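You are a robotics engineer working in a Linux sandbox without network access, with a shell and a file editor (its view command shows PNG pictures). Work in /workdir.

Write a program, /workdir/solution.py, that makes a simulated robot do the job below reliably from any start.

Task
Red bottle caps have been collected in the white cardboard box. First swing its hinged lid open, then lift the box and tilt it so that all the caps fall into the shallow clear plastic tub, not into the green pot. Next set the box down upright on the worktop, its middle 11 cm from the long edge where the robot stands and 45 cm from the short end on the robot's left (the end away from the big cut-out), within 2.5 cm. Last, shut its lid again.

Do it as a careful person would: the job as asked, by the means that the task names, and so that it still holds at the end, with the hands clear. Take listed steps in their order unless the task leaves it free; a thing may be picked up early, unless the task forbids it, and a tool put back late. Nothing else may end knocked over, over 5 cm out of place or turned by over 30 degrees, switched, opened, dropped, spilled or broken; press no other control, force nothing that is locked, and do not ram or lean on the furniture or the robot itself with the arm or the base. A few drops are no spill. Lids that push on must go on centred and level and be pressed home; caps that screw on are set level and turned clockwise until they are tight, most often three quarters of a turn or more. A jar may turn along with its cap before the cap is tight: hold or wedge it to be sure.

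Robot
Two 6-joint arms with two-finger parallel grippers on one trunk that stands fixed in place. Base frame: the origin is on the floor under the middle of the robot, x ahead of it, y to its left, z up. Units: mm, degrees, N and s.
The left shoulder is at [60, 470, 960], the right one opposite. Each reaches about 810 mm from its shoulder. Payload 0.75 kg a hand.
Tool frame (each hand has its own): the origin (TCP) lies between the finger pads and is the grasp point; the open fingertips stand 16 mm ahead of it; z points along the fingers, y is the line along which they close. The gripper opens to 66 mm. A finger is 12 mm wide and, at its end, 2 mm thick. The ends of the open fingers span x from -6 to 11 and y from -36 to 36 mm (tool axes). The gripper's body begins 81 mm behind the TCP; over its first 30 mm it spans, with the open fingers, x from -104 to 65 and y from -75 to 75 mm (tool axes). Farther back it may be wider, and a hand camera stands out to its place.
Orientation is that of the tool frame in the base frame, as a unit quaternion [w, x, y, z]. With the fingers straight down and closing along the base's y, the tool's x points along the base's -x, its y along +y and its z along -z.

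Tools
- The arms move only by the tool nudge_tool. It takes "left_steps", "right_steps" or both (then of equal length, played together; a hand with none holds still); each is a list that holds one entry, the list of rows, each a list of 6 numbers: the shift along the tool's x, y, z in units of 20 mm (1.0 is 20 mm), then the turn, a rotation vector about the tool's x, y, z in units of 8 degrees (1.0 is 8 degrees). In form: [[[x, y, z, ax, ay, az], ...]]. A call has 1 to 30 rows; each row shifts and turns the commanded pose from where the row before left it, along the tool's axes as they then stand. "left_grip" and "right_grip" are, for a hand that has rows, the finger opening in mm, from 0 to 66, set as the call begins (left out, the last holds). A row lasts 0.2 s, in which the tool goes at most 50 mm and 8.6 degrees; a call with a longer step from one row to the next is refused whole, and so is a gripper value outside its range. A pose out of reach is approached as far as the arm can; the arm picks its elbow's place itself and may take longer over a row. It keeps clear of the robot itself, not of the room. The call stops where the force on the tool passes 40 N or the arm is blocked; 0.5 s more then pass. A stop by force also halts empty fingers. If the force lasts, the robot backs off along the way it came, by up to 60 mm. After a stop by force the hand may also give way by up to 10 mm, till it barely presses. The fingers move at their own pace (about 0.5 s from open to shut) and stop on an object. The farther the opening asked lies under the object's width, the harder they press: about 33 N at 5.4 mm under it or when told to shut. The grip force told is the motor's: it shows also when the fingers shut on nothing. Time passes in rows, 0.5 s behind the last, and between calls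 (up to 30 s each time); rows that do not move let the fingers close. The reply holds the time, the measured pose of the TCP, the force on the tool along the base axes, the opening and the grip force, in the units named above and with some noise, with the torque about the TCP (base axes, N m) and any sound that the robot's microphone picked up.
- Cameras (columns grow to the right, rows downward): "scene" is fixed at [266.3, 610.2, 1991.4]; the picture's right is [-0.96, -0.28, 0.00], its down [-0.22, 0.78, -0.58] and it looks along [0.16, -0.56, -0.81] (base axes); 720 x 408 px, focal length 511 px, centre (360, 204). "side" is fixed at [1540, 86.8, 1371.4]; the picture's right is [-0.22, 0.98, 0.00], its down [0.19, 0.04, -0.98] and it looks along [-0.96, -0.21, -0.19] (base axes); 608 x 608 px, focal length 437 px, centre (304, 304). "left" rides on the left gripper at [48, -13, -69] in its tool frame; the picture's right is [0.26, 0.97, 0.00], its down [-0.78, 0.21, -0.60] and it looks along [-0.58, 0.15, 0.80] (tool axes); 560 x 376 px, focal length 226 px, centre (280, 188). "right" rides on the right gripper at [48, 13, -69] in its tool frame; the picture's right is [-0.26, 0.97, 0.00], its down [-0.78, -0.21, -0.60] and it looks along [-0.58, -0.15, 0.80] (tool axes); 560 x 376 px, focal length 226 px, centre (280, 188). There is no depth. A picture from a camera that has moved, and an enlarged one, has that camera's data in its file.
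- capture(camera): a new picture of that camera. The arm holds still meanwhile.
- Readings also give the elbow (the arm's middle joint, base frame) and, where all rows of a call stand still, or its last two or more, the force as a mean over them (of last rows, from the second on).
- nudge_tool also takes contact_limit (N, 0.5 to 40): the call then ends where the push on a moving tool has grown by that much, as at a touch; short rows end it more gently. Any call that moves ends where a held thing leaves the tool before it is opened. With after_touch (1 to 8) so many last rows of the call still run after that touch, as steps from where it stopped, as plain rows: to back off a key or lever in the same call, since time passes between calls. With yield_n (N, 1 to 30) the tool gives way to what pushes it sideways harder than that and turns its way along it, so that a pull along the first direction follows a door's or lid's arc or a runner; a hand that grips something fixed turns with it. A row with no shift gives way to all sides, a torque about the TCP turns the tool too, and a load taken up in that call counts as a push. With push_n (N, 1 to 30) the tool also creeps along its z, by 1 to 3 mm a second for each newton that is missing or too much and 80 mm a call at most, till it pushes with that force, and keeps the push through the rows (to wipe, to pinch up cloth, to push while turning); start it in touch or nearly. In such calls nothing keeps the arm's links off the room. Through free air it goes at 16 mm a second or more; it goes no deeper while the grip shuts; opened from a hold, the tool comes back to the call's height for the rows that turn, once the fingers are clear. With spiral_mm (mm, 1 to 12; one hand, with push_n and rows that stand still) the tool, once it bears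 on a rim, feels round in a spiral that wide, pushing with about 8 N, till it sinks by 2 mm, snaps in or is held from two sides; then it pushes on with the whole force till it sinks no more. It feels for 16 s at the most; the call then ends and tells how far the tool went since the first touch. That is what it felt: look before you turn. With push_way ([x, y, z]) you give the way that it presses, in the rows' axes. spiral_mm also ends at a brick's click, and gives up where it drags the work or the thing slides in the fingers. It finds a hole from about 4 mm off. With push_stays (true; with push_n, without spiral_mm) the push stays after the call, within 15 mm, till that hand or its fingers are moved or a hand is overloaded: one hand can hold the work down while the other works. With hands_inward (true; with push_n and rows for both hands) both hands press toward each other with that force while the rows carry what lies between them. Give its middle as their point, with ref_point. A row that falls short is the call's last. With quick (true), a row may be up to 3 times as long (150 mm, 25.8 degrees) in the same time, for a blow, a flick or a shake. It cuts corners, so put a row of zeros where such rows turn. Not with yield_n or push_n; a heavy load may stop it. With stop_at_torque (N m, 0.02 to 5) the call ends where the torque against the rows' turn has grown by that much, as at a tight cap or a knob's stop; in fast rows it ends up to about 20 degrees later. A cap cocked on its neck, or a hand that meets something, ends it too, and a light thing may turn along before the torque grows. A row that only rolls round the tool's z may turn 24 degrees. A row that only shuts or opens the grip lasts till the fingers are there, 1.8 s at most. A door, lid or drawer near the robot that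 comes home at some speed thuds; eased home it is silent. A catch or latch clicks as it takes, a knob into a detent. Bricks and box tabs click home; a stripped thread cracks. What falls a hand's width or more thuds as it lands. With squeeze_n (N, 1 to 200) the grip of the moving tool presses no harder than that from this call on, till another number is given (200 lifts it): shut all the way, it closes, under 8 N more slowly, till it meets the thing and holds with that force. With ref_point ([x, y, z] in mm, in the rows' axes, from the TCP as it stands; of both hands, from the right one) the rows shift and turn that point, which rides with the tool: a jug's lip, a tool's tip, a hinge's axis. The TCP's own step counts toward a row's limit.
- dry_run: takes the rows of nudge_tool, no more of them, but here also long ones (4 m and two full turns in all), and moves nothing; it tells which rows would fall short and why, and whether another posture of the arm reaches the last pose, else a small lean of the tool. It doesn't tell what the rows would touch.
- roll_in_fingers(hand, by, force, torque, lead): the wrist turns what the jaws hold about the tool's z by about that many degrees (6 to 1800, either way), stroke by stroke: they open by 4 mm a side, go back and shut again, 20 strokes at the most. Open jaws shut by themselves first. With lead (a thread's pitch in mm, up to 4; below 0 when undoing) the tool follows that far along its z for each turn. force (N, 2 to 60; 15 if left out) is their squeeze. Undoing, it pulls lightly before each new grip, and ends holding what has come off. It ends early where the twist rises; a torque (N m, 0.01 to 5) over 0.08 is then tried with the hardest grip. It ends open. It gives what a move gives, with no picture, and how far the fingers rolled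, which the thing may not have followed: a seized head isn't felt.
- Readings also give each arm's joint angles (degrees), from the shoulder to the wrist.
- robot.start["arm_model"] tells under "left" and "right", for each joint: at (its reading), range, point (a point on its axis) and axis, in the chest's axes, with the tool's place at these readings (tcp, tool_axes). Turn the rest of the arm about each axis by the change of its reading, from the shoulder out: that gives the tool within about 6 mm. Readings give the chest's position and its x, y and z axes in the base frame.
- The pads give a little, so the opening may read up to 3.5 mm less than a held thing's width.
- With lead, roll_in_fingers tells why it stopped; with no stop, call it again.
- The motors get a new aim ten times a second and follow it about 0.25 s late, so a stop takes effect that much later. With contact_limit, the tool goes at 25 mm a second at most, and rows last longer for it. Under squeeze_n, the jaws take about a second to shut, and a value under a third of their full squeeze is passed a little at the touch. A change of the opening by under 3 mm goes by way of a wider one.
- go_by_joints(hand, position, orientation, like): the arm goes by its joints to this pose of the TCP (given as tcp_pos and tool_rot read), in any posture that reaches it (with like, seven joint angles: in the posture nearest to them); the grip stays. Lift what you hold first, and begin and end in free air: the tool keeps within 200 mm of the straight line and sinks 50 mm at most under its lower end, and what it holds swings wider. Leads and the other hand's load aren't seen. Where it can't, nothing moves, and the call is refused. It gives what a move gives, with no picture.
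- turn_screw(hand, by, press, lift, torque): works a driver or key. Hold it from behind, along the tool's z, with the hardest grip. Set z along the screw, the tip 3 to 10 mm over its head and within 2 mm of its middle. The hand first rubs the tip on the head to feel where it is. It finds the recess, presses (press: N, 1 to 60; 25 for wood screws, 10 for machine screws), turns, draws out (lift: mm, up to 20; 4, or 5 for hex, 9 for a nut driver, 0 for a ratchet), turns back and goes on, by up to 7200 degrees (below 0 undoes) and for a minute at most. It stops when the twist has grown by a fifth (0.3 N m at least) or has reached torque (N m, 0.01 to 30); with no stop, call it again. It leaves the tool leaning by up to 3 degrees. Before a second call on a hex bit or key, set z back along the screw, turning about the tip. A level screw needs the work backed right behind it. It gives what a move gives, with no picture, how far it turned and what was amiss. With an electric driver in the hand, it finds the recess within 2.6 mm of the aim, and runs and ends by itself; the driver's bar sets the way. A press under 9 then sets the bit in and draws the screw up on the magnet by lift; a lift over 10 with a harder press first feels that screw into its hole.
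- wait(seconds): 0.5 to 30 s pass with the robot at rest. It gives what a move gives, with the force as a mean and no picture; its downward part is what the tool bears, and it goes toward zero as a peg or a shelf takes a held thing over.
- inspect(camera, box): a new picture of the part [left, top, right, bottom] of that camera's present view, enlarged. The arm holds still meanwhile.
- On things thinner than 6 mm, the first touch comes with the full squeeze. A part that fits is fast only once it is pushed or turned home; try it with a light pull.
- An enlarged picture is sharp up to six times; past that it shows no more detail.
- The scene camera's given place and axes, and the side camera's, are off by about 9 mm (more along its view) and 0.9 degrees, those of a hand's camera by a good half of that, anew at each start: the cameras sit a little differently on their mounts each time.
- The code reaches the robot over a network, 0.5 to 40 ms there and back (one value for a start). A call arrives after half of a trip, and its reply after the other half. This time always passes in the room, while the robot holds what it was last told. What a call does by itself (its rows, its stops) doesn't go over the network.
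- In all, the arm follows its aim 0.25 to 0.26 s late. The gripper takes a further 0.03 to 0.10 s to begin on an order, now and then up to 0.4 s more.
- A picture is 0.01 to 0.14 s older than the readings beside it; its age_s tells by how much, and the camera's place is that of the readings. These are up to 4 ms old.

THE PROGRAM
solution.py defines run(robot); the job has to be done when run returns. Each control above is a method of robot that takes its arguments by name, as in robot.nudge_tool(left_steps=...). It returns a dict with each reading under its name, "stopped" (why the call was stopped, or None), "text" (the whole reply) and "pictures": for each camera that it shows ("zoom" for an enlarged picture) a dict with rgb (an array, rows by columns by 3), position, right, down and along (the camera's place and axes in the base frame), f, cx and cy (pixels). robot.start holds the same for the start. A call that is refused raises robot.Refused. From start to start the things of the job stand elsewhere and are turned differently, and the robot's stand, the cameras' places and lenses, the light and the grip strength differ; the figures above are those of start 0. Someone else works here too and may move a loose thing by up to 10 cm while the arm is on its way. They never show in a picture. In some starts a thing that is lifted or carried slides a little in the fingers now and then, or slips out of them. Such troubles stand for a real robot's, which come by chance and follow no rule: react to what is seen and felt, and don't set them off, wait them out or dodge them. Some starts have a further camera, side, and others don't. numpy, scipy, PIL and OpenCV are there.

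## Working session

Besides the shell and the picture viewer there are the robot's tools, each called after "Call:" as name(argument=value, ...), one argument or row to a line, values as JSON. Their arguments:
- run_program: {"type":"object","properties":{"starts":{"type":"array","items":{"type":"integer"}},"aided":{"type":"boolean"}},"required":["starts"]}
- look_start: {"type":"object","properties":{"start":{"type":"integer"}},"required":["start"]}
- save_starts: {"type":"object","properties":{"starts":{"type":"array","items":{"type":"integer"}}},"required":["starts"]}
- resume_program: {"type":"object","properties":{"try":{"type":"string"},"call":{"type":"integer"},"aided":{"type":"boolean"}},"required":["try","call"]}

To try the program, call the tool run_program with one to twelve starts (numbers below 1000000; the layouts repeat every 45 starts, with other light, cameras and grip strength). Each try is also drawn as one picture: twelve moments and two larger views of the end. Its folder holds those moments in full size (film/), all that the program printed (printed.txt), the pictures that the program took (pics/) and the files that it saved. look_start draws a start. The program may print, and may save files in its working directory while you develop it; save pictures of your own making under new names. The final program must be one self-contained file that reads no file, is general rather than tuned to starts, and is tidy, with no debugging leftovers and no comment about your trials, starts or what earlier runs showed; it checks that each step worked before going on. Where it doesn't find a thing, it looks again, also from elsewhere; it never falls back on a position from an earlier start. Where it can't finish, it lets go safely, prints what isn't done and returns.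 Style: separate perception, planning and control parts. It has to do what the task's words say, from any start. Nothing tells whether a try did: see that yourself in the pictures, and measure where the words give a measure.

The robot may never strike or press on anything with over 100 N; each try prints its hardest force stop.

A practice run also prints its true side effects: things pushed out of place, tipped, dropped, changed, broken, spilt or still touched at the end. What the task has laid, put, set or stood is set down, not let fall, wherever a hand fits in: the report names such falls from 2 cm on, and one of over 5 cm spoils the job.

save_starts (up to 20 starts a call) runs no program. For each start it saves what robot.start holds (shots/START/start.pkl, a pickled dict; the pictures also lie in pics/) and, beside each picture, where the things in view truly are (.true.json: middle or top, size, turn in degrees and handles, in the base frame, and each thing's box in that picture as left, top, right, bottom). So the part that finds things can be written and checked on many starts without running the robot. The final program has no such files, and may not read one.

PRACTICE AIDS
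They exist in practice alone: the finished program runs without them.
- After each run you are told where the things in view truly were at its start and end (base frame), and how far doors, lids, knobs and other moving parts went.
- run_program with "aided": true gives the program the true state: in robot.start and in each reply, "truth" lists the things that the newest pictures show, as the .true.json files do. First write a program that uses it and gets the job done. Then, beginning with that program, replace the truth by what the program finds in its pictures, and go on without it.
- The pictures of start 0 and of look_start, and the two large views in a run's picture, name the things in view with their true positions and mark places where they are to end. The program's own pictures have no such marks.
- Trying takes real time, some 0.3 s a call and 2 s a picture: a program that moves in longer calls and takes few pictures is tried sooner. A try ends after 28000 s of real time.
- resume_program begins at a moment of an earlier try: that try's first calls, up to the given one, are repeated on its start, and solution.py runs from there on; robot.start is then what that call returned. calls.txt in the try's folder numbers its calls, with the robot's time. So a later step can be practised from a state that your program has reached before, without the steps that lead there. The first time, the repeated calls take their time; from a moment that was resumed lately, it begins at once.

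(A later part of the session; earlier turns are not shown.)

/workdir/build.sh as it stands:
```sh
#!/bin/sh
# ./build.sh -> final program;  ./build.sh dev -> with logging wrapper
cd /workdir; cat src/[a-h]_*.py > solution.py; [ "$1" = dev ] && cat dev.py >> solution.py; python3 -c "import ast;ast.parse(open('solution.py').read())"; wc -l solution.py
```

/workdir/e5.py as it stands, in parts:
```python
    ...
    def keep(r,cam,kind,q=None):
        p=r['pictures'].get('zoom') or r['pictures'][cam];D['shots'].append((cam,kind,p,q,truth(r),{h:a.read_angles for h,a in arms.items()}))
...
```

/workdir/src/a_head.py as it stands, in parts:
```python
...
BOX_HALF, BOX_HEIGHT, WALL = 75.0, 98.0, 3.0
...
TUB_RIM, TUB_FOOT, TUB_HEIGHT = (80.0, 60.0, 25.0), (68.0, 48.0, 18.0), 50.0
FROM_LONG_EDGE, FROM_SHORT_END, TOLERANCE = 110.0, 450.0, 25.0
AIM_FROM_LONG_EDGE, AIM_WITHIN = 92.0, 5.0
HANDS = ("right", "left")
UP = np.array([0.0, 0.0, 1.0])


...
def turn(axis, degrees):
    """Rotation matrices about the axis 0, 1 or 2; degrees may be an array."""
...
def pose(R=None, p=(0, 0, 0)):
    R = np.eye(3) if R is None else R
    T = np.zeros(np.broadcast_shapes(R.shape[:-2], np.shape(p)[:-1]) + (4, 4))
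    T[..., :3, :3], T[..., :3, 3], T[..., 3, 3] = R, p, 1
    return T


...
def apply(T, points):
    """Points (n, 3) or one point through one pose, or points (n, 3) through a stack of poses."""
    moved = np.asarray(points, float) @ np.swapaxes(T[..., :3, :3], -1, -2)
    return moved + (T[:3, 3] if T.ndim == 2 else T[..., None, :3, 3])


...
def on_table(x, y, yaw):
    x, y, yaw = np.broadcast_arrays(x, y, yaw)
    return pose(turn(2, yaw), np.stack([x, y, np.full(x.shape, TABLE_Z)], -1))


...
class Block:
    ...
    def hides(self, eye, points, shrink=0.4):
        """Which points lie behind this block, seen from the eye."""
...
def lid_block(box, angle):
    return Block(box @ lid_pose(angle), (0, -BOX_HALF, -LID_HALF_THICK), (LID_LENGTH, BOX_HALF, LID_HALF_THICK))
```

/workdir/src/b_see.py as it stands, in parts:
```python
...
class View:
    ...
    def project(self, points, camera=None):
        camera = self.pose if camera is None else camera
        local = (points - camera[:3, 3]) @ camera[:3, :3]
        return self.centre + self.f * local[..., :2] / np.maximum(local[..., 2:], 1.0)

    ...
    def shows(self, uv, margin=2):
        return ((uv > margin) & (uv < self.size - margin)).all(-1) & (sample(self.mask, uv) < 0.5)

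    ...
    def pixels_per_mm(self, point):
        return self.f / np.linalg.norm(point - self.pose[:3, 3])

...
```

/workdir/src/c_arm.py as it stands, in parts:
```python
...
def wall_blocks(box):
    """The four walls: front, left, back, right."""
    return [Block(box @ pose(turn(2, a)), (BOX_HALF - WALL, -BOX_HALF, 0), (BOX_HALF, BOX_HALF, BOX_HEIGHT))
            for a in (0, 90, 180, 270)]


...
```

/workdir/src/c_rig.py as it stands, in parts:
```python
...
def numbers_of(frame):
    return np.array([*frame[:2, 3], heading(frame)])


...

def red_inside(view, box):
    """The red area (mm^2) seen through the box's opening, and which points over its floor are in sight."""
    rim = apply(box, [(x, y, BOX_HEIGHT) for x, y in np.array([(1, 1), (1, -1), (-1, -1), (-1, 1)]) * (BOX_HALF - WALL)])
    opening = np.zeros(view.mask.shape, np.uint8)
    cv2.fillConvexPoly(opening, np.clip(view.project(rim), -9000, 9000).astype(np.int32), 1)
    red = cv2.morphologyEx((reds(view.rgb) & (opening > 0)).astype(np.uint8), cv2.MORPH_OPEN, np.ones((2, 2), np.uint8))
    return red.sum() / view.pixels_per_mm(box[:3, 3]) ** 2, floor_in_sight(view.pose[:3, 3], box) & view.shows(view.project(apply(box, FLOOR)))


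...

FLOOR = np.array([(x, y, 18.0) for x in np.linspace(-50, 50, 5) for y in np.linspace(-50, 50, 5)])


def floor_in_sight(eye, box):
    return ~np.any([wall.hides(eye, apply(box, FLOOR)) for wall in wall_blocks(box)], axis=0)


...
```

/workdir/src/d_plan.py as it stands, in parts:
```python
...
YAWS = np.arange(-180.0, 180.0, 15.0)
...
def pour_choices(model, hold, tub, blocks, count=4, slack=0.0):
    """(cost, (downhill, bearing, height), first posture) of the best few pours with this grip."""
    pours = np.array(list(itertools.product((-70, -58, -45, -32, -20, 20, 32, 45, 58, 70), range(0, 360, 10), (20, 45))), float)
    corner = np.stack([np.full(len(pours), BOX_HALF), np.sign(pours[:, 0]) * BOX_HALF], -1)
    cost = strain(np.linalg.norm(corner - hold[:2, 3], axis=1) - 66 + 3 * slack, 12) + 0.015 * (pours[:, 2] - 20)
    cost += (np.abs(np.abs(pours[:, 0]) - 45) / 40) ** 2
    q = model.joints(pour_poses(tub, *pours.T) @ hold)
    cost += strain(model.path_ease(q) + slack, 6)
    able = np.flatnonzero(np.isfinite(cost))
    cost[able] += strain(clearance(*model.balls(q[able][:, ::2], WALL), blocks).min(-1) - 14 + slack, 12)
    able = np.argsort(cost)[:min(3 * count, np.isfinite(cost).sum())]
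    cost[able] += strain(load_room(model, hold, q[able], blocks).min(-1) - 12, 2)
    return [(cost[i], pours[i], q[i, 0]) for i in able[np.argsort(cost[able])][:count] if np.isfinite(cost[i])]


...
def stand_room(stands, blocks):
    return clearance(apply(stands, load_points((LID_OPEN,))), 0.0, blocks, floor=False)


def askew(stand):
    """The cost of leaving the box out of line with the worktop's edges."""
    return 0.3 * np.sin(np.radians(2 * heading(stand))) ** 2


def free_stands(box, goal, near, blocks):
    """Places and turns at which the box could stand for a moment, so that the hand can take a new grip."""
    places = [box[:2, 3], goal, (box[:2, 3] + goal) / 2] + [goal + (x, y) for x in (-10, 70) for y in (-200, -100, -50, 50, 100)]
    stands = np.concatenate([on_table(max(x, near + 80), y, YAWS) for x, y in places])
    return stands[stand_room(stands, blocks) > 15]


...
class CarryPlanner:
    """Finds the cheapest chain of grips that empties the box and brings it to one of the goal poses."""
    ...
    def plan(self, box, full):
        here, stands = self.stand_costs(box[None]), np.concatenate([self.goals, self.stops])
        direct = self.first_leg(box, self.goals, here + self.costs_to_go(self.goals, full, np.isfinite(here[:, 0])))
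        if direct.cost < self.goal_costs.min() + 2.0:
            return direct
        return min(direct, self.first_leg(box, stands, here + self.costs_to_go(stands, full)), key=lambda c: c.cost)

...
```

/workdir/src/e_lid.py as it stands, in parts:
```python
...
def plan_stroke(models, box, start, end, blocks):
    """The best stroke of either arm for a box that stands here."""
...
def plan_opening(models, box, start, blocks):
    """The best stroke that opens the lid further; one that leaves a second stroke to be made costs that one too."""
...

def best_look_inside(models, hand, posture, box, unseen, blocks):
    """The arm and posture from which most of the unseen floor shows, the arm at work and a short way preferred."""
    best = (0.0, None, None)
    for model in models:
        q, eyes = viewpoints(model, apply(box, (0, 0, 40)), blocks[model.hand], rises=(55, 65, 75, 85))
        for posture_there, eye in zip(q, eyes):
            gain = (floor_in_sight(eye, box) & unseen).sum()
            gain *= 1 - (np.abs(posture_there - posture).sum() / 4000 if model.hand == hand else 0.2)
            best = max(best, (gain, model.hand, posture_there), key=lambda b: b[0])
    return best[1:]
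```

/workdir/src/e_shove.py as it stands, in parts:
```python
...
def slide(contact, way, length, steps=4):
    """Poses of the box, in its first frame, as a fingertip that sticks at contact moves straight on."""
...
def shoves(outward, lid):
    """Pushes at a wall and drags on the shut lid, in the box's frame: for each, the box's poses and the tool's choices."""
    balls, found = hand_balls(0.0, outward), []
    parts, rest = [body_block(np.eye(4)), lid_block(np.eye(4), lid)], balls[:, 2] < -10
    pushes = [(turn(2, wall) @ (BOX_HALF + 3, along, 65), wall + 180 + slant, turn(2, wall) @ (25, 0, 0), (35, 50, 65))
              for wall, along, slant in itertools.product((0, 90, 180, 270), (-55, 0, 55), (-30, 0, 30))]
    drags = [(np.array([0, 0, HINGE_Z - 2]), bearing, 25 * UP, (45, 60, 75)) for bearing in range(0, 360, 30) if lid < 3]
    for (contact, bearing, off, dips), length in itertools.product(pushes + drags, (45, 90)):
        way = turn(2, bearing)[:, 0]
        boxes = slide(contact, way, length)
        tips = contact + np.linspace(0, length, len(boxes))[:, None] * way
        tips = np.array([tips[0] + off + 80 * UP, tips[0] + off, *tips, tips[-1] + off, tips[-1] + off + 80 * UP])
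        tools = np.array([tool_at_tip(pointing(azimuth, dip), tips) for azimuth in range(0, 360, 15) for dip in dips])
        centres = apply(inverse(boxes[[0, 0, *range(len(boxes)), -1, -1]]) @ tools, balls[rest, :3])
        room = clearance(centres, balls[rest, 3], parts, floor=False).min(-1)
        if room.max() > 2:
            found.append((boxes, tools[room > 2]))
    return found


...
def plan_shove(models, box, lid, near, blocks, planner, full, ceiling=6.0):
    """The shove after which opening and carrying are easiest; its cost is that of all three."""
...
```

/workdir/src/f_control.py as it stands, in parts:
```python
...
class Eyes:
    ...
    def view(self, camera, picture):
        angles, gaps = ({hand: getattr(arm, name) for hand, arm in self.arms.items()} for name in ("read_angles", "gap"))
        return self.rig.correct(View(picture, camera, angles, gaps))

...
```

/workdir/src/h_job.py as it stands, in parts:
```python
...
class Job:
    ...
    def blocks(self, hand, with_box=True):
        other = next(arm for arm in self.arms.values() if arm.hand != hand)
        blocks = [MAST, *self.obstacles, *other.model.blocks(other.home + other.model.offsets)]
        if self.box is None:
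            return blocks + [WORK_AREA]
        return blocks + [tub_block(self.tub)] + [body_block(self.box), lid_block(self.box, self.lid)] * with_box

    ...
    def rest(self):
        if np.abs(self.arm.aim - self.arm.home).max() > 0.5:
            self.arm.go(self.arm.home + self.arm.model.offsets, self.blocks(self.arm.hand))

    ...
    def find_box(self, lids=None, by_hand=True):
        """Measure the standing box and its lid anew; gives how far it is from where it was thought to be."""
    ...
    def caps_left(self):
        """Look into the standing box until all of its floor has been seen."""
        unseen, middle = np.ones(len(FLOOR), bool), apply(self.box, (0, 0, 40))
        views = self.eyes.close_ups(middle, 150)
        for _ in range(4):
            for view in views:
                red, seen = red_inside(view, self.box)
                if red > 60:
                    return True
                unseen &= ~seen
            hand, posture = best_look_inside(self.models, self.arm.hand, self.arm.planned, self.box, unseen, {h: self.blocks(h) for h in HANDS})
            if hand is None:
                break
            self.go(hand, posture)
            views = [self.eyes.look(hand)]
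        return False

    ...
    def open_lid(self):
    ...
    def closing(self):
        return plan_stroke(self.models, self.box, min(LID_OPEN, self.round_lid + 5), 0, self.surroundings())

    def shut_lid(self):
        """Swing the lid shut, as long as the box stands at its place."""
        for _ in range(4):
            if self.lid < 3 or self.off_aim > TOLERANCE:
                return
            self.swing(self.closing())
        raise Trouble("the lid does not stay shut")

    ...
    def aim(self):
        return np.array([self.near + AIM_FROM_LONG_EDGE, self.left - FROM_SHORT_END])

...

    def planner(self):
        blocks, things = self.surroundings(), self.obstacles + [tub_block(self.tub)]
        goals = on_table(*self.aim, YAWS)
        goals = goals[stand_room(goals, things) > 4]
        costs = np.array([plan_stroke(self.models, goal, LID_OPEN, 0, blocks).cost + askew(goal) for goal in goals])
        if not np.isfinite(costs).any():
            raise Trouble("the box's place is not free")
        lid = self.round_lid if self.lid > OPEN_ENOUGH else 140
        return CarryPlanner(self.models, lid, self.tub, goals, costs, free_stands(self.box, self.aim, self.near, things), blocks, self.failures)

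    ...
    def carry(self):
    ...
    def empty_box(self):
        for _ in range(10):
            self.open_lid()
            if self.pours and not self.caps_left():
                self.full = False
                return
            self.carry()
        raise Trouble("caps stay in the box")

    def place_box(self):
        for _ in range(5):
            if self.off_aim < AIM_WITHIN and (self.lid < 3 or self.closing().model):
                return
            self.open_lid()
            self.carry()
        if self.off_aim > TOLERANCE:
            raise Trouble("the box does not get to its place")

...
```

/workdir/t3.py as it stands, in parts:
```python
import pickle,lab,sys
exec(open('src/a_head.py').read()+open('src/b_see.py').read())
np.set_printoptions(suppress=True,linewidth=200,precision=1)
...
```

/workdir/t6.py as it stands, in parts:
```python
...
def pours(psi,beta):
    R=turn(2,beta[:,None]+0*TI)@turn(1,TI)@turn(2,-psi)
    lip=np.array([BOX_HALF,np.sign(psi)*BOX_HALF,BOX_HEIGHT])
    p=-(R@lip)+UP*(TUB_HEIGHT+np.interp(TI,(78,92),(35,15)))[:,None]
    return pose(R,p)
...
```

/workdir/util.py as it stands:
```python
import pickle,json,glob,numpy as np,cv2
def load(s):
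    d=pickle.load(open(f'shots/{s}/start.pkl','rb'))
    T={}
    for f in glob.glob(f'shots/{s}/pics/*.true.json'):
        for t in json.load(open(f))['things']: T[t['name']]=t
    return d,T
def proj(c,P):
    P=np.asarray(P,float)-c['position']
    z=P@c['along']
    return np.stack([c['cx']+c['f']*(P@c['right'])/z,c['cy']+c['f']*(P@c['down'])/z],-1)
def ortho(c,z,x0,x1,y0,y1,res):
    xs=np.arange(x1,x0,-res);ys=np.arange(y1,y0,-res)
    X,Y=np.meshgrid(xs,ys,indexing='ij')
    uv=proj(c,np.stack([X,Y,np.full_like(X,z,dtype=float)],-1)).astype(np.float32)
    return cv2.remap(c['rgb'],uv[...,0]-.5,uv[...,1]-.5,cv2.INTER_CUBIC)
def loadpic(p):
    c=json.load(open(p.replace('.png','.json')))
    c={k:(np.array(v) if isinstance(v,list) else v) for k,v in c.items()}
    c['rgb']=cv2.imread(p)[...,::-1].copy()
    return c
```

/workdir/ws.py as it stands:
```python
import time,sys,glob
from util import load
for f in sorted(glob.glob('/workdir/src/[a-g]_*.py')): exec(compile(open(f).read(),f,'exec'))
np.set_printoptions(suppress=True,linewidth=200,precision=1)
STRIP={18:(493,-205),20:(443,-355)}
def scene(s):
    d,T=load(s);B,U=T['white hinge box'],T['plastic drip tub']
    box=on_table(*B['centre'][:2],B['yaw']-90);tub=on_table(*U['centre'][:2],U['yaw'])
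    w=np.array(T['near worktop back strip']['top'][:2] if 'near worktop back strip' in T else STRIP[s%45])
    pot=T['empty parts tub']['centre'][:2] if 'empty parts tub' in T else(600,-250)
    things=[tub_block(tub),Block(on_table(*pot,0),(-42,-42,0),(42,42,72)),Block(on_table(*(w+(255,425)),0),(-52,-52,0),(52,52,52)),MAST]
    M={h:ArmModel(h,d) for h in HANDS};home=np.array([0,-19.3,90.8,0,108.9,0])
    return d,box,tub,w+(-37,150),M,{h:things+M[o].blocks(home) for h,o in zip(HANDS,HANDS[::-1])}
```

```bash
cd /workdir && python3 - <<'E'
import re
s=open('src/e_shove.py').read()
s=s.replace('''    """Pushes at a wall and drags on the shut lid, in the box's frame: for each, the box's poses and the tool's choices."""''','''    """Pushes at a wall, in the box's frame: for each, the box's poses and the tool's choices."""''')
old=s[s.index("    pushes = [(turn"):s.index("        boxes = slide(")]
new='''    for wall, along, slant, length in itertools.product((0, 90, 180, 270), (-55, 0, 55), (-30, 0, 30), (45, 90)):
        contact, off = turn(2, wall) @ (BOX_HALF + 3, along, 65), turn(2, wall) @ (25, 0, 0)
        way = turn(2, wall + 180 + slant)[:, 0]
'''
s=s.replace(old,new).replace("for dip in dips])","for dip in (35, 50, 65)])")
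open('src/e_shove.py','w').write(s)
E
cat > t17.py <<'E'
from ws import *
def planner(M,box,tub,goal,BL,lid=140):
    goals=on_table(*goal,YAWS);goals=goals[stand_room(goals,BL['left'][:3])>4]
    gc=np.array([plan_stroke(M.values(),g,150,0,BL).cost+askew(g) for g in goals])
    return CarryPlanner(M.values(),lid,tub,goals,gc,free_stands(box,goal,goal[0]-92,BL['left']),BL,collections.Counter())
def sim(s,box=None,tub=None):
    d,b,t,goal,M,BL=scene(s);goal=goal+(1,4);t0=time.time();box=b if box is None else box;out=[]
    P=planner(M,box,t,goal,BL)
    for _ in range(4):
        o=plan_opening(M.values(),box,0,BL).cost;C=P.plan(box,True);c=C.cost;out.append(f'{numbers_of(box)} open {o:.1f} carry {c:.1f} {C.pour}')
        if o<2.8 and c<5: break
        S=plan_shove(M.values(),box,0,goal[0]-92,BL,P,True)
        if S.cost>o+c-.5: out.append(f'keep({S.cost:.1f})');break
        out.append(f'{S.model.hand[0]} push {S.cost:.1f}');box=S.box
    print(s,' | '.join(out),round(time.time()-t0),flush=True)
if __name__=='__main__':
    for s in map(int,sys.argv[1:]): sim(s)
E
(OMP_NUM_THREADS=1 python3 t17.py $(seq 0 2 44) > /tmp/a.txt 2>&1 & OMP_NUM_THREADS=1 python3 t17.py $(seq 1 2 44) > /tmp/b.txt 2>&1; wait); sort -n /tmp/a.txt /tmp/b.txt | sed 's/  */ /g'
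```

```text
0 [550. -5. 91.] open 1.0 carry 1.0 [-58. 50. 20.] 5
1 [ 476. -100. -180.] open 0.1 carry 0.9 [ 45. 270. 45.] 4
2 [ 420. -135. -180.] open 0.1 carry 1.1 [-32. 200. 45.] 3
3 [ 420. -21. -180.] open 0.2 carry 1.1 [ 58. 230. 20.] 3
4 [ 470. -73. -180.] open 0.1 carry 0.8 [ 58. 240. 20.] 2
5 [ 569. -200. -180.] open 0.2 carry 0.7 [-58. 150. 20.] 3
6 [ 420. -7. -180.] open 0.2 carry 1.1 [ 58. 240. 20.] 3
7 [ 420. -53. -180.] open 0.2 carry 0.9 [-58. 150. 20.] 3
8 [544. 28. -90.] open 0.6 carry 1.5 None 8
9 [ 568. -200. -180.] open 0.2 carry 0.7 [-58. 170. 20.] 3
10 [ 574. -145. 90.] open inf carry 1.4 [-20. 190. 45.] | l push 2.0 | [ 560.7 -186.7 119.2] open 0.3 carry 0.6 [-45. 200. 20.] 11
11 [ 470. -82. -180.] open 0.1 carry 1.3 [-32. 150. 45.] 2
12 [487. -87. 0.] open 1.5 carry 1.3 [ 20. 280. 45.] 2
13 [557. -56. 90.] open 1.4 carry 2.3 [-58. 40. 20.] 9
14 [525. -92. -91.] open 0.2 carry 1.4 [ 45. 280. 45.] 2
15 [ 470. -62. -180.] open 0.1 carry 1.0 [-45. 200. 45.] 2
16 [ 420. 44. -180.] open 0.2 carry 0.8 [ 58. 220. 20.] 3
17 [ 553. -200. -180.] open 0.2 carry 0.6 [-58. 170. 20.] 3
18 [ 464. -158. -1.] open 3.0 carry 1.9 None | r push 2.7 | [ 478.1 -116.6 28.2] open 0.7 carry 1.7 None 19
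19 [ 470. -96. -180.] open 0.1 carry 0.9 [ 45. 270. 45.] 2
20 [ 520. -150. -180.] open 0.1 carry 2.1 [-32. 170. 45.] 2
21 [ 482. 94. -179.] open 0.1 carry 0.9 [ 58. 250. 20.] 3
22 [ 470. 49. -180.] open 0.2 carry 0.9 [ 58. 230. 20.] 3
23 [ 420. -74. -180.] open 0.2 carry 0.8 [ 58. 220. 20.] 3
24 [396. -34. 179.] open 0.2 carry 1.0 [ 58. 230. 20.] 3
25 [ 559. -200. -180.] open 0.2 carry 0.9 [ 58. 270. 20.] 2
26 [ 420. 34. -180.] open 0.2 carry 1.2 [ 58. 230. 20.] 3
27 [ 470. 36. -180.] open 0.2 carry 1.0 [ 58. 240. 20.] 3
28 [ 518. -114. 90.] open 0.7 carry 3.1 None 4
29 [ 559. -200. -180.] open 0.2 carry 0.7 [ 58. 260. 20.] 3
30 [ 520. 149. -180.] open 0.1 carry 0.8 [-58. 80. 45.] 3
31 [ 420. -102. -180.] open 0.1 carry 0.9 [-45. 200. 45.] 3
32 [360. 72. 0.] open 0.9 carry 0.5 [-45. 120. 20.] 3
33 [ 470. -103. -180.] open 0.1 carry 1.9 [-32. 160. 45.] 2
34 [475. -91. 90.] open 1.1 carry 1.4 [-20. 200. 45.] 2
35 [ 396. -162. 179.] open 0.1 carry 0.9 [ 45. 270. 45.] 3
36 [ 470. -92. -180.] open 0.1 carry 2.1 [ 58. 250. 20.] 8
37 [ 420. -158. -180.] open 0.1 carry 1.0 [ 45. 270. 45.] 3
38 [ 520. -76. -180.] open 0.2 carry 1.9 [ 58. 250. 20.] 2
39 [ 440. -129. 179.] open 0.1 carry 2.0 [ 58. 230. 20.] 2
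40 [ 470. -40. -180.] open 0.2 carry 1.6 [-32. 160. 45.] 2
41 [ 470. -40. -180.] open 0.2 carry 1.8 [ 58. 230. 20.] 8
42 [503. -39. 0.] open 1.5 carry 2.4 None 11
43 [501. 76. 0.] open 2.5 carry 0.6 [-45. 120. 20.] 1
44 [ 520. -200. -180.] open 0.1 carry 0.6 [-45. 190. 20.] 4
```

View /workdir/start0/pics/000_scene.png

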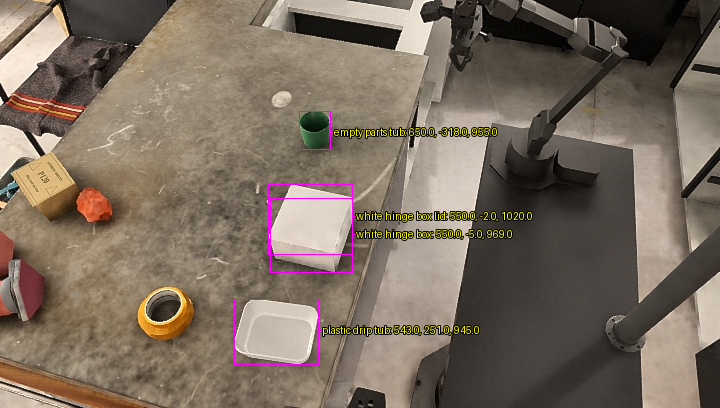

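View /workdir/runs/020_start10/film.png

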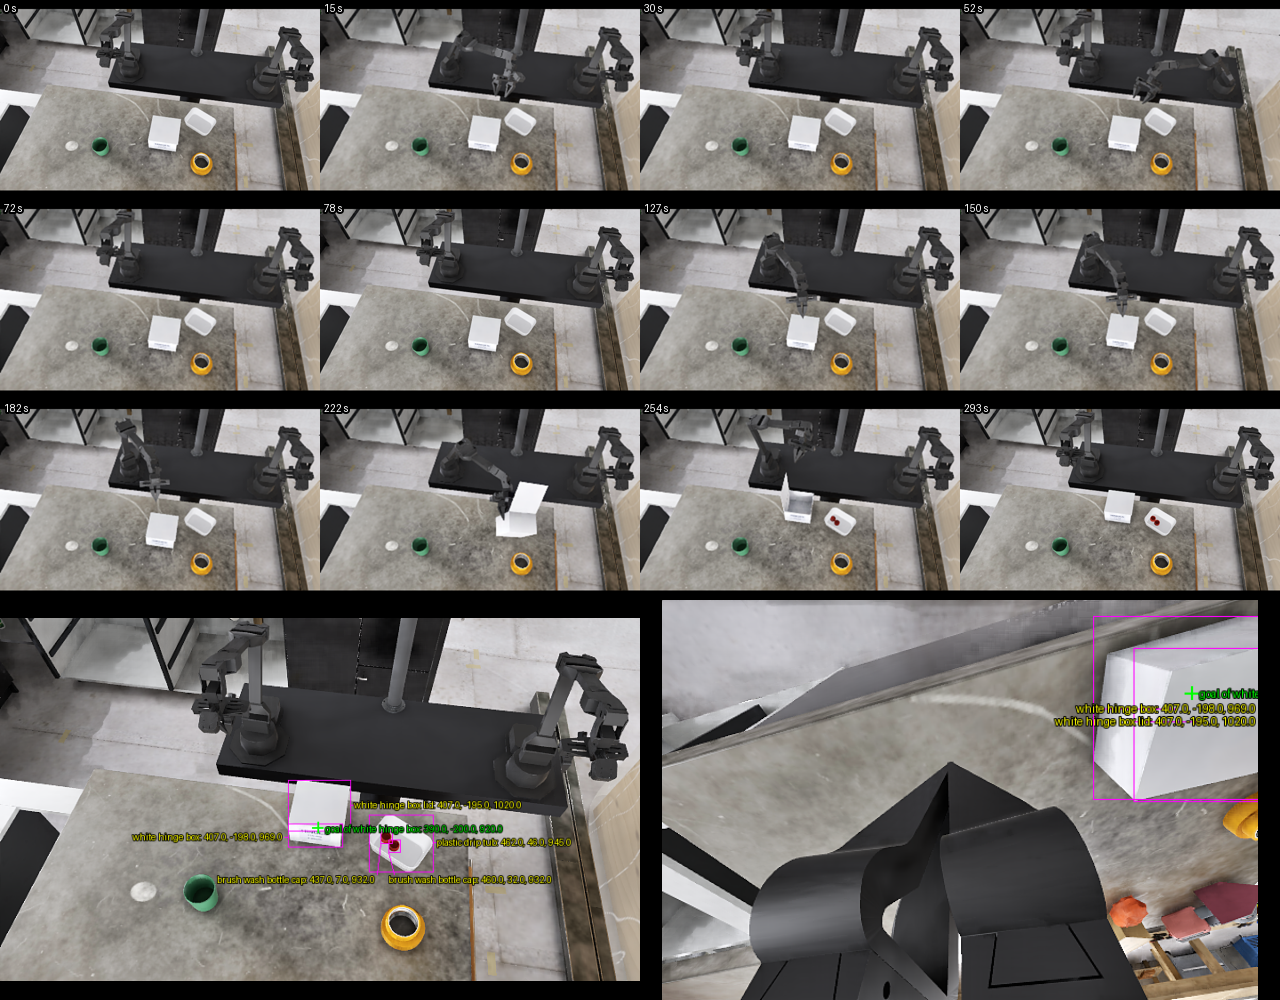

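```bash
cd /workdir && python3 - <<'E'
from util import load
for s in (0,10,30):
    d,T=load(s)
    print(s,{k:{a:b for a,b in v.items() if a in('top','size','yaw','centre')} for k,v in T.items() if 'worktop' in k or 'strip' in k})
E
ls runs/020_start10; cat runs/020_start10/*.json 2>/dev/null | head -c 600; cat util.py | head -20
```

```text
0 {'near worktop back strip': {'top': [543.0, -155.0, 920.0], 'size': [1170.0, 254.0], 'yaw': 90.0}}
10 {'near worktop back strip': {'top': [443.0, -355.0, 920.0], 'size': [1170.0, 254.0], 'yaw': 90.0}}
30 {'near worktop back strip': {'top': [493.0, -155.0, 920.0], 'size': [1170.0, 254.0], 'yaw': 90.0}}
calls.txt
film
film.png
log.txt
pics
printed.txt
solution.py
state.pkl
import pickle,json,glob,numpy as np,cv2
def load(s):
    d=pickle.load(open(f'shots/{s}/start.pkl','rb'))
    T={}
    for f in glob.glob(f'shots/{s}/pics/*.true.json'):
        for t in json.load(open(f))['things']: T[t['name']]=t
    return d,T
def proj(c,P):
    P=np.asarray(P,float)-c['position']
    z=P@c['along']
    return np.stack([c['cx']+c['f']*(P@c['right'])/z,c['cy']+c['f']*(P@c['down'])/z],-1)
def ortho(c,z,x0,x1,y0,y1,res):
    xs=np.arange(x1,x0,-res);ys=np.arange(y1,y0,-res)
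    X,Y=np.meshgrid(xs,ys,indexing='ij')
    uv=proj(c,np.stack([X,Y,np.full_like(X,z,dtype=float)],-1)).astype(np.float32)
    return cv2.remap(c['rgb'],uv[...,0]-.5,uv[...,1]-.5,cv2.INTER_CUBIC)
def loadpic(p):
    c=json.load(open(p.replace('.png','.json')))
    c={k:(np.array(v) if isinstance(v,list) else v) for k,v in c.items()}
    c['rgb']=cv2.imread(p)[...,::-1].copy()
```

```bash
cd /workdir && python3 - <<'E'
def sub(f,a,b,n=1):
    s=open(f).read();assert s.count(a)>=1,(f,a);open(f,'w').write(s.replace(a,b) if n==0 else s.replace(a,b,n))
sub('src/a_head.py','''FROM_LONG_EDGE, FROM_SHORT_END, TOLERANCE = 110.0, 450.0, 25.0
AIM_FROM_LONG_EDGE, AIM_WITHIN = 92.0, 5.0
''','''FROM_LONG_EDGE, FROM_SHORT_END, TOLERANCE = 110.0, 450.0, 25.0
# The long edge may be taken at the slab or further out, at the bench's front; this aim is within tolerance for both.
NEARER_BY, AIM_WITHIN = 18.5, (3.5, 8.0)
FLOOR = np.array([(x, y, 18.0) for x in np.linspace(-50, 50, 5) for y in np.linspace(-50, 50, 5)])
''')
s=open('src/a_head.py').read().rstrip('\n')+'\n\n\n';open('src/a_head.py','w').write(s)
sub('src/c_rig.py','''FLOOR = np.array([(x, y, 18.0) for x in np.linspace(-50, 50, 5) for y in np.linspace(-50, 50, 5)])


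def floor_in_sight(eye, box):
    return ~np.any([wall.hides(eye, apply(box, FLOOR)) for wall in wall_blocks(box)], axis=0)
''','''def floor_in_sight(eye, box, lid):
    return ~np.any([part.hides(eye, apply(box, FLOOR)) for part in wall_blocks(box) + [lid_block(box, lid)]], axis=0)
''')
sub('src/c_rig.py','def red_inside(view, box):','def red_inside(view, box, lid):')
sub('src/c_rig.py','''    return red.sum() / view.pixels_per_mm(box[:3, 3]) ** 2, floor_in_sight(view.pose[:3, 3], box) & view.shows(view.project(apply(box, FLOOR)))''',
'''    seen = floor_in_sight(view.pose[:3, 3], box, lid) & view.shows(view.project(apply(box, FLOOR)))
    return red.sum() / view.pixels_per_mm(box[:3, 3]) ** 2, seen''')
sub('src/e_lid.py','def best_look_inside(models, hand, posture, box, unseen, blocks):','def best_look_inside(models, hand, posture, box, lid, unseen, blocks):')
sub('src/e_lid.py','floor_in_sight(eye, box)','floor_in_sight(eye, box, lid)')
sub('src/d_plan.py','''    cost += (np.abs(np.abs(pours[:, 0]) - 45) / 40) ** 2
''','''    cost += ((np.abs(pours[:, 0]) - 45) / 40) ** 2 + 0.4 * (np.abs(pours[:, 0]) < 40)
''')
f='src/h_job.py'
sub(f,'red_inside(view, self.box)','red_inside(view, self.box, self.lid)')
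sub(f,'''            hand, posture = best_look_inside(self.models, self.arm.hand, self.arm.planned, self.box, unseen, {h: self.blocks(h) for h in HANDS})
''','''            blocks = {hand: self.blocks(hand) for hand in HANDS}
            hand, posture = best_look_inside(self.models, self.arm.hand, self.arm.planned, self.box, self.lid, unseen, blocks)
''')
sub(f,'self.near + AIM_FROM_LONG_EDGE','self.near + FROM_LONG_EDGE - NEARER_BY')
sub(f,'''    def planner(self):''','''    def at_aim(self, leeway):
        return np.linalg.norm((self.box[:2, 3] - self.aim) / AIM_WITHIN) < leeway

    def planner(self):''')
sub(f,'''            self.open_lid()
            if self.pours and not self.caps_left():
                self.full = False
                return
            self.carry()
''','''            if self.lid < 85:
                self.open_lid()
            if self.pours and not self.caps_left():
                self.full = False
                return
            self.open_lid()
            self.carry()
''')
sub(f,'''        for _ in range(5):
            if self.off_aim < AIM_WITHIN and (self.lid < 3 or self.closing().model):''','''        for leeway in (1.0, 1.0, 1.15, 1.3, 1.3):
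            if self.at_aim(leeway) and (self.lid < 3 or self.closing().model):''')
sub(f,'''        for _ in range(4):
            self.shut_lid()
            self.rest()
            self.find_box(by_hand=False)
            if self.off_aim < AIM_WITHIN + 1.5 and self.lid < 3:''','''        for leeway in (1.3, 1.3, 1.5, 1.7):
            self.shut_lid()
            self.rest()
            self.find_box(by_hand=False)
            if self.at_aim(leeway) and self.lid < 3:''')
E
cat > score.py <<'E'
"""python3 score.py 023 -> one line per start from the dev logs"""
import sys,glob,re,numpy as np
from util import load
STRIP={18:(493,-205),20:(443,-355)}
for d in sorted(glob.glob(f'runs/{sys.argv[1]}_start*'),key=lambda d:int(d.split('start')[1])):
    s=int(d.split('start')[1]);T=load(s%45)[1];L=open(d+'/log.txt').read()
    w=np.array(T['near worktop back strip']['top'][:2] if 'near worktop back strip' in T else STRIP[s%45])
    m=re.findall(r'TRUE \[([-\d.]+), ([-\d.]+),',L);p=np.array(m[-1],float)-w if m else np.zeros(2)
    ev=''.join({'swing':'s','pick_up':'P','shove':'V','recover':'R','tip_out':'T','let_go':'L','survey':'y'}.get(x,'') for x in re.findall(r'> (\w+) call',L))
    big=[x for x in re.findall(r'box \[.*moved ([\d.]+)',L) if float(x)>15];tub=[x for x in re.findall(r'  tub \[.*moved ([\d.]+)',L) if float(x)>9]
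    sl=[np.abs(np.array(x.split(),float)).max() for x in re.findall(r'slide \[([^\]]*)\]',L)];ro=[np.abs(np.array(x.split(),float)).max() for x in re.findall(r'slide \[[^\]]*\] \[([^\]]*)\]',L)]
    print(s,f'({s%45})',ev,'mark %.0f words %.0f'%(np.hypot(*(p-(-53,155))),np.hypot(*(p-(-17,154)))) if m else '','moved',*big,'tub',*tub,'slide %.0f/%.0f'%(max(sl+[0]),max(ro+[0])),'side' if "'side'" in L else '-',set(re.findall(r'X \w+: (.*)',L)) or '',L.strip().split('\n')[-2][:8],re.findall(r't [\d.]+ cpu \d+',L)[0])
E
python3 score.py 020; ./build.sh dev
```

```text
1 (1) ysPTs mark 18 words 18 moved tub 10.4 slide 5/2 side  Done: th t 177.4 cpu 23
8 (8) yssPPTPs mark 19 words 19 moved tub slide 4/22 side  Done: th t 288.6 cpu 46
10 (10) yVVVVsPTss mark 17 words 19 moved 78.9 84.5 89.3 85.0 tub slide 4/3 side  Done: th t 291.8 cpu 93
18 (18) yVsPPTs mark 15 words 21 moved 19.6 tub slide 10/2 side  Done: th t 262.0 cpu 55
20 (20) ysPTss mark 22 words 15 moved tub slide 5/1 side  Done: th t 197.3 cpu 33
28 (28) yssPPTPs mark 20 words 16 moved tub slide 8/2 side  Done: th t 291.4 cpu 43
1874 solution.py
```

Call:
run_program(
  starts=[100,104,124,120,123,126,131,114,92,111,129,134],
  aided=true,
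)

```text
start 100: the program ran to its end; ended at 311 s after 215 calls; force stops 0; side effects: none; picture: runs/023_start100/film.png
truly, at the start (base frame, mm): white hinge box lid middle [574.0, -142.0, 1020.0], turned to -0.0 degrees (shut 0.0, open 150.0); white hinge box middle [574.0, -145.0, 969.0], turned 180.0 degrees; plastic drip tub middle [462.0, 46.0, 945.0], turned 62.0 degrees; near worktop back strip top [443.0, -355.0, 920.0], turned 90.0 degrees; empty parts tub middle [697.0, -470.0, 955.0], turned 90.0 degrees
truly, at the end (base frame, mm): white hinge box lid middle [404.0, -197.0, 1020.0], turned to -0.0 degrees (shut 0.0, open 150.0); white hinge box middle [404.0, -200.0, 969.0], turned 179.0 degrees; plastic drip tub middle [461.0, 44.0, 945.0], turned 62.0 degrees; brush wash bottle cap middle [465.0, -23.0, 940.0], turned -42.0 degrees; brush wash bottle cap middle [435.0, 59.0, 932.0], turned -156.0 degrees; near worktop back strip top [443.0, -355.0, 920.0], turned 90.0 degrees
truly, parts that move: white hinge box lid turns from 0 (shut) to 150 (open) degrees: -0 at the start, -0 to 148.3 on the way, -0 at the end; pull-out oak board slides from 0 (shut) to 300 (open) mm: 0 at the start, 0 to 0 on the way, 0 at the end
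Done: the caps are in the tub, and the box stands shut at its place.

start 104: the program ran to its end; ended at 183 s after 135 calls; force stops 0; side effects: none; picture: runs/023_start104/film.png
truly, at the start (base frame, mm): white hinge box lid middle [525.0, -95.0, 1020.0], turned to -0.0 degrees (shut 0.0, open 150.0); white hinge box middle [525.0, -92.0, 969.0], turned -1.0 degrees; plastic drip tub middle [396.0, 161.0, 945.0], turned -170.0 degrees; near worktop back strip top [443.0, -255.0, 920.0], turned 90.0 degrees; empty parts tub middle [550.0, -454.0, 955.0], turned 90.0 degrees
truly, at the end (base frame, mm): white hinge box lid middle [409.0, -101.0, 1020.0], turned to -0.0 degrees (shut 0.0, open 150.0); white hinge box middle [409.0, -98.0, 969.0], turned 1.0 degrees; plastic drip tub middle [397.0, 160.0, 945.0], turned -170.0 degrees; brush wash bottle cap middle [401.0, 186.0, 932.0], turned -91.0 degrees; brush wash bottle cap middle [339.0, 181.0, 932.0], turned 37.0 degrees; near worktop back strip top [443.0, -255.0, 920.0], turned 90.0 degrees; empty parts tub middle [550.0, -454.0, 955.0], turned 90.0 degrees
truly, parts that move: white hinge box lid turns from 0 (shut) to 150 (open) degrees: -0 at the start, -0 to 137.8 on the way, -0 at the end
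Done: the caps are in the tub, and the box stands shut at its place.

start 124: the program ran to its end; ended at 197 s after 133 calls; force stops 0; side effects: none; picture: runs/023_start124/film.png
truly, at the start (base frame, mm): white hinge box lid middle [475.0, -88.0, 1020.0], turned to -0.0 degrees (shut 0.0, open 150.0); white hinge box middle [475.0, -91.0, 969.0], turned -180.0 degrees; plastic drip tub middle [412.0, 149.0, 945.0], turned 45.0 degrees; near worktop back strip top [393.0, -305.0, 920.0], turned 90.0 degrees; empty parts tub middle [542.0, -420.0, 955.0], turned 90.0 degrees
truly, at the end (base frame, mm): white hinge box lid middle [358.0, -144.0, 1020.0], turned to -0.0 degrees (shut 0.0, open 150.0); white hinge box middle [358.0, -147.0, 969.0], turned 179.0 degrees; plastic drip tub middle [412.0, 149.0, 945.0], turned 45.0 degrees; brush wash bottle cap middle [391.0, 145.0, 932.0], turned 114.0 degrees; brush wash bottle cap middle [405.0, 91.0, 940.0], turned -41.0 degrees; near worktop back strip top [393.0, -305.0, 920.0], turned 90.0 degrees; empty parts tub middle [542.0, -420.0, 955.0], turned 90.0 degrees
truly, parts that move: white hinge box lid turns from 0 (shut) to 150 (open) degrees: -0 at the start, -0 to 150 on the way, -0 at the end; pull-out oak board slides from 0 (shut) to 300 (open) mm: 0 at the start, 0 to 0 on the way, 0 at the end
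Done: the caps are in the tub, and the box stands shut at its place.

start 120: the program ran to its end; ended at 208 s after 148 calls; force stops 0; side effects: none; picture: runs/023_start120/film.png
truly, at the start (base frame, mm): white hinge box lid middle [517.0, 149.0, 1020.0], turned to -0.0 degrees (shut 0.0, open 150.0); white hinge box middle [520.0, 149.0, 969.0], turned -90.0 degrees; plastic drip tub middle [493.0, 333.0, 945.0], turned 73.0 degrees; near worktop back strip top [493.0, -155.0, 920.0], turned 90.0 degrees
truly, at the end (base frame, mm): white hinge box lid middle [456.0, 3.0, 1020.0], turned to -0.0 degrees (shut 0.0, open 150.0); white hinge box middle [456.0, 0.0, 969.0], turned 180.0 degrees; plastic drip tub middle [492.0, 334.0, 945.0], turned 74.0 degrees; brush wash bottle cap middle [470.0, 367.0, 940.0], turned 15.0 degrees; brush wash bottle cap middle [517.0, 379.0, 932.0], turned -144.0 degrees; near worktop back strip top [493.0, -155.0, 920.0], turned 90.0 degrees
truly, parts that move: white hinge box lid turns from 0 (shut) to 150 (open) degrees: -0 at the start, -0 to 138.4 on the way, -0 at the end; pull-out oak board slides from 0 (shut) to 300 (open) mm: 0 at the start, 0 to 0 on the way, 0 at the end
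Done: the caps are in the tub, and the box stands shut at its place.

start 123: the program ran to its end; ended at 189 s after 134 calls; force stops 0; side effects: none; picture: runs/023_start123/film.png
truly, at the start (base frame, mm): white hinge box lid middle [467.0, -103.0, 1020.0], turned to -0.0 degrees (shut 0.0, open 150.0); white hinge box middle [470.0, -103.0, 969.0], turned -90.0 degrees; plastic drip tub middle [412.0, 179.0, 945.0], turned 148.0 degrees; near worktop back strip top [443.0, -355.0, 920.0], turned 90.0 degrees; empty parts tub middle [550.0, -423.0, 955.0], turned 90.0 degrees
truly, at the end (base frame, mm): white hinge box lid middle [401.0, -199.0, 1020.0], turned to -0.0 degrees (shut 0.0, open 150.0); white hinge box middle [404.0, -200.0, 969.0], turned -105.0 degrees; plastic drip tub middle [409.0, 177.0, 945.0], turned 149.0 degrees; brush wash bottle cap middle [388.0, 202.0, 932.0], turned 167.0 degrees; brush wash bottle cap middle [448.0, 161.0, 932.0], turned 158.0 degrees; near worktop back strip top [443.0, -355.0, 920.0], turned 90.0 degrees; empty parts tub middle [550.0, -423.0, 955.0], turned 90.0 degrees
truly, parts that move: white hinge box lid turns from 0 (shut) to 150 (open) degrees: -0 at the start, -0 to 135.7 on the way, -0 at the end; pull-out oak board slides from 0 (shut) to 300 (open) mm: 0 at the start, 0 to 0 on the way, 0 at the end
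Done: the caps are in the tub, and the box stands shut at its place.

start 126: the program ran to its end; ended at 348 s after 262 calls; force stops 0; side effects: none; picture: runs/023_start126/film.png
truly, at the start (base frame, mm): white hinge box lid middle [467.0, -92.0, 1020.0], turned to -0.0 degrees (shut 0.0, open 150.0); white hinge box middle [470.0, -92.0, 969.0], turned -90.0 degrees; plastic drip tub middle [491.0, 168.0, 945.0], turned -133.0 degrees; near worktop back strip top [443.0, -355.0, 920.0], turned 90.0 degrees; empty parts tub middle [550.0, -412.0, 955.0], turned 90.0 degrees
truly, at the end (base frame, mm): white hinge box lid middle [409.0, -199.0, 1020.0], turned to -0.0 degrees (shut 0.0, open 150.0); white hinge box middle [409.0, -202.0, 969.0], turned -179.0 degrees; plastic drip tub middle [492.0, 168.0, 945.0], turned -133.0 degrees; brush wash bottle cap middle [519.0, 188.0, 932.0], turned -105.0 degrees; brush wash bottle cap middle [441.0, 141.0, 940.0], turned 30.0 degrees; near worktop back strip top [443.0, -355.0, 920.0], turned 90.0 degrees; empty parts tub middle [550.0, -412.0, 955.0], turned 90.0 degrees
truly, parts that move: white hinge box lid turns from 0 (shut) to 150 (open) degrees: -0 at the start, -0 to 150 on the way, -0 at the end; pull-out oak board slides from 0 (shut) to 300 (open) mm: 0 at the start, 0 to 0 on the way, 0 at the end
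Done: the caps are in the tub, and the box stands shut at its place.

start 131: the program ran to its end; ended at 234 s after 173 calls; force stops 0; side effects: none; picture: runs/023_start131/film.png
truly, at the start (base frame, mm): white hinge box lid middle [467.0, -40.0, 1020.0], turned to -0.0 degrees (shut 0.0, open 150.0); white hinge box middle [470.0, -40.0, 969.0], turned -90.0 degrees; plastic drip tub middle [507.0, 151.0, 945.0], turned -63.0 degrees; near worktop back strip top [443.0, -355.0, 920.0], turned 90.0 degrees; empty parts tub middle [550.0, -360.0, 955.0], turned 90.0 degrees
truly, at the end (base frame, mm): white hinge box lid middle [408.0, -197.0, 1020.0], turned to -0.0 degrees (shut 0.0, open 150.0); white hinge box middle [409.0, -200.0, 969.0], turned -180.0 degrees; plastic drip tub middle [506.0, 151.0, 945.0], turned -63.0 degrees; brush wash bottle cap middle [477.0, 134.0, 940.0], turned -98.0 degrees; brush wash bottle cap middle [501.0, 126.0, 932.0], turned -82.0 degrees; near worktop back strip top [443.0, -355.0, 920.0], turned 90.0 degrees; empty parts tub middle [550.0, -360.0, 955.0], turned 90.0 degrees
truly, parts that move: white hinge box lid turns from 0 (shut) to 150 (open) degrees: -0 at the start, -0 to 150 on the way, -0 at the end; pull-out oak board slides from 0 (shut) to 300 (open) mm: 0 at the start, 0 to 0 on the way, 0 at the end
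Done: the caps are in the tub, and the box stands shut at its place.

start 114: the program ran to its end; ended at 203 s after 141 calls; force stops 0; side effects: none; picture: runs/023_start114/film.png
truly, at the start (base frame, mm): white hinge box lid middle [393.0, -34.0, 1020.0], turned to -0.0 degrees (shut 0.0, open 150.0); white hinge box middle [396.0, -34.0, 969.0], turned -91.0 degrees; plastic drip tub middle [372.0, 190.0, 945.0], turned 58.0 degrees; near worktop back strip top [393.0, -305.0, 920.0], turned 90.0 degrees; empty parts tub middle [500.0, -363.0, 955.0], turned 90.0 degrees
truly, at the end (base frame, mm): white hinge box lid middle [351.0, -150.0, 1020.0], turned to -0.0 degrees (shut 0.0, open 150.0); white hinge box middle [354.0, -150.0, 969.0], turned -105.0 degrees; plastic drip tub middle [373.0, 189.0, 945.0], turned 58.0 degrees; brush wash bottle cap middle [405.0, 180.0, 932.0], turned -148.0 degrees; brush wash bottle cap middle [359.0, 136.0, 940.0], turned -106.0 degrees; near worktop back strip top [393.0, -305.0, 920.0], turned 90.0 degrees; empty parts tub middle [500.0, -363.0, 955.0], turned 90.0 degrees
truly, parts that move: white hinge box lid turns from 0 (shut) to 150 (open) degrees: -0 at the start, -0 to 138 on the way, -0 at the end; pull-out oak board slides from 0 (shut) to 300 (open) mm: 0 at the start, 0 to 0 on the way, 0 at the end
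Done: the caps are in the tub, and the box stands shut at its place.

start 92: the program ran to its end; ended at 267 s after 213 calls; force stops 0; side effects: none; picture: runs/023_start92/film.png
truly, at the start (base frame, mm): white hinge box lid middle [417.0, -135.0, 1020.0], turned to -0.0 degrees (shut 0.0, open 150.0); white hinge box middle [420.0, -135.0, 969.0], turned -90.0 degrees; plastic drip tub middle [419.0, 139.0, 945.0], turned 49.0 degrees; near worktop back strip top [393.0, -305.0, 920.0], turned 90.0 degrees; empty parts tub middle [500.0, -455.0, 955.0], turned 90.0 degrees
truly, at the end (base frame, mm): white hinge box lid middle [355.0, -144.0, 1020.0], turned to -0.0 degrees (shut 0.0, open 150.0); white hinge box middle [354.0, -147.0, 969.0], turned 179.0 degrees; plastic drip tub middle [418.0, 138.0, 945.0], turned 49.0 degrees; brush wash bottle cap middle [426.0, 100.0, 932.0], turned 8.0 degrees; brush wash bottle cap middle [387.0, 115.0, 932.0], turned 118.0 degrees; near worktop back strip top [393.0, -305.0, 920.0], turned 90.0 degrees; empty parts tub middle [500.0, -455.0, 955.0], turned 90.0 degrees
truly, parts that move: white hinge box lid turns from 0 (shut) to 150 (open) degrees: -0 at the start, -0 to 145.4 on the way, -0 at the end; pull-out oak board slides from 0 (shut) to 300 (open) mm: 0 at the start, 0 to 0 on the way, 0 at the end
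Done: the caps are in the tub, and the box stands shut at its place.

start 111: the program ran to its end; ended at 190 s after 141 calls; force stops 0; side effects: none; picture: runs/023_start111/film.png
truly, at the start (base frame, mm): white hinge box lid middle [479.0, 94.0, 1020.0], turned to -0.0 degrees (shut 0.0, open 150.0); white hinge box middle [482.0, 94.0, 969.0], turned -89.0 degrees; plastic drip tub middle [442.0, 295.0, 945.0], turned -12.0 degrees; near worktop back strip top [493.0, -155.0, 920.0], turned 90.0 degrees; empty parts tub middle [600.0, -239.0, 955.0], turned 90.0 degrees
truly, at the end (base frame, mm): white hinge box lid middle [451.0, -2.0, 1020.0], turned to -0.0 degrees (shut 0.0, open 150.0); white hinge box middle [454.0, -2.0, 969.0], turned -92.0 degrees; plastic drip tub middle [436.0, 295.0, 945.0], turned -13.0 degrees; brush wash bottle cap middle [456.0, 290.0, 932.0], turned 178.0 degrees; brush wash bottle cap middle [413.0, 300.0, 932.0], turned -119.0 degrees; near worktop back strip top [493.0, -155.0, 920.0], turned 90.0 degrees; empty parts tub middle [600.0, -239.0, 955.0], turned 90.0 degrees
truly, parts that move: white hinge box lid turns from 0 (shut) to 150 (open) degrees: -0 at the start, -0 to 141.8 on the way, -0 at the end; pull-out oak board slides from 0 (shut) to 300 (open) mm: 0 at the start, 0 to 0 on the way, 0 at the end
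Done: the caps are in the tub, and the box stands shut at its place.

start 129: the program ran to its end; ended at 247 s after 178 calls; force stops 0; side effects: none; picture: runs/023_start129/film.png
truly, at the start (base frame, mm): white hinge box lid middle [437.0, -129.0, 1020.0], turned to -0.0 degrees (shut 0.0, open 150.0); white hinge box middle [440.0, -129.0, 969.0], turned -91.0 degrees; plastic drip tub middle [456.0, 289.0, 945.0], turned 102.0 degrees; near worktop back strip top [493.0, -205.0, 920.0], turned 90.0 degrees; empty parts tub middle [600.0, -366.0, 955.0], turned 90.0 degrees
truly, at the end (base frame, mm): white hinge box lid middle [457.0, -46.0, 1020.0], turned to -0.0 degrees (shut 0.0, open 150.0); white hinge box middle [457.0, -49.0, 969.0], turned -180.0 degrees; plastic drip tub middle [457.0, 292.0, 945.0], turned 102.0 degrees; brush wash bottle cap middle [475.0, 346.0, 932.0], turned -44.0 degrees; brush wash bottle cap middle [479.0, 273.0, 932.0], turned -77.0 degrees; near worktop back strip top [493.0, -205.0, 920.0], turned 90.0 degrees; empty parts tub middle [600.0, -366.0, 955.0], turned 90.0 degrees
truly, parts that move: white hinge box lid turns from 0 (shut) to 150 (open) degrees: -0 at the start, -0 to 150 on the way, -0 at the end
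Done: the caps are in the tub, and the box stands shut at its place.

start 134: the program ran to its end; ended at 247 s after 197 calls; force stops 0; side effects: none; picture: runs/023_start134/film.png
truly, at the start (base frame, mm): white hinge box lid middle [517.0, -200.0, 1020.0], turned to -0.0 degrees (shut 0.0, open 150.0); white hinge box middle [520.0, -200.0, 969.0], turned -90.0 degrees; plastic drip tub middle [371.0, -16.0, 945.0], turned 30.0 degrees; near worktop back strip top [393.0, -405.0, 920.0], turned 90.0 degrees; empty parts tub middle [600.0, -520.0, 955.0], turned 90.0 degrees
truly, at the end (base frame, mm): white hinge box lid middle [356.0, -247.0, 1020.0], turned to -0.0 degrees (shut 0.0, open 150.0); white hinge box middle [356.0, -250.0, 969.0], turned 180.0 degrees; plastic drip tub middle [369.0, -16.0, 945.0], turned 30.0 degrees; brush wash bottle cap middle [331.0, -35.0, 932.0], turned 164.0 degrees; brush wash bottle cap middle [367.0, 15.0, 932.0], turned 111.0 degrees; near worktop back strip top [393.0, -405.0, 920.0], turned 90.0 degrees; empty parts tub middle [600.0, -520.0, 955.0], turned 90.0 degrees
truly, parts that move: white hinge box lid turns from 0 (shut) to 150 (open) degrees: -0 at the start, -0 to 140.4 on the way, -0 at the end; pull-out oak board slides from 0 (shut) to 300 (open) mm: 0 at the start, 0 to 0 on the way, 0 at the end
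Done: the caps are in the tub, and the box stands shut at its place.
```

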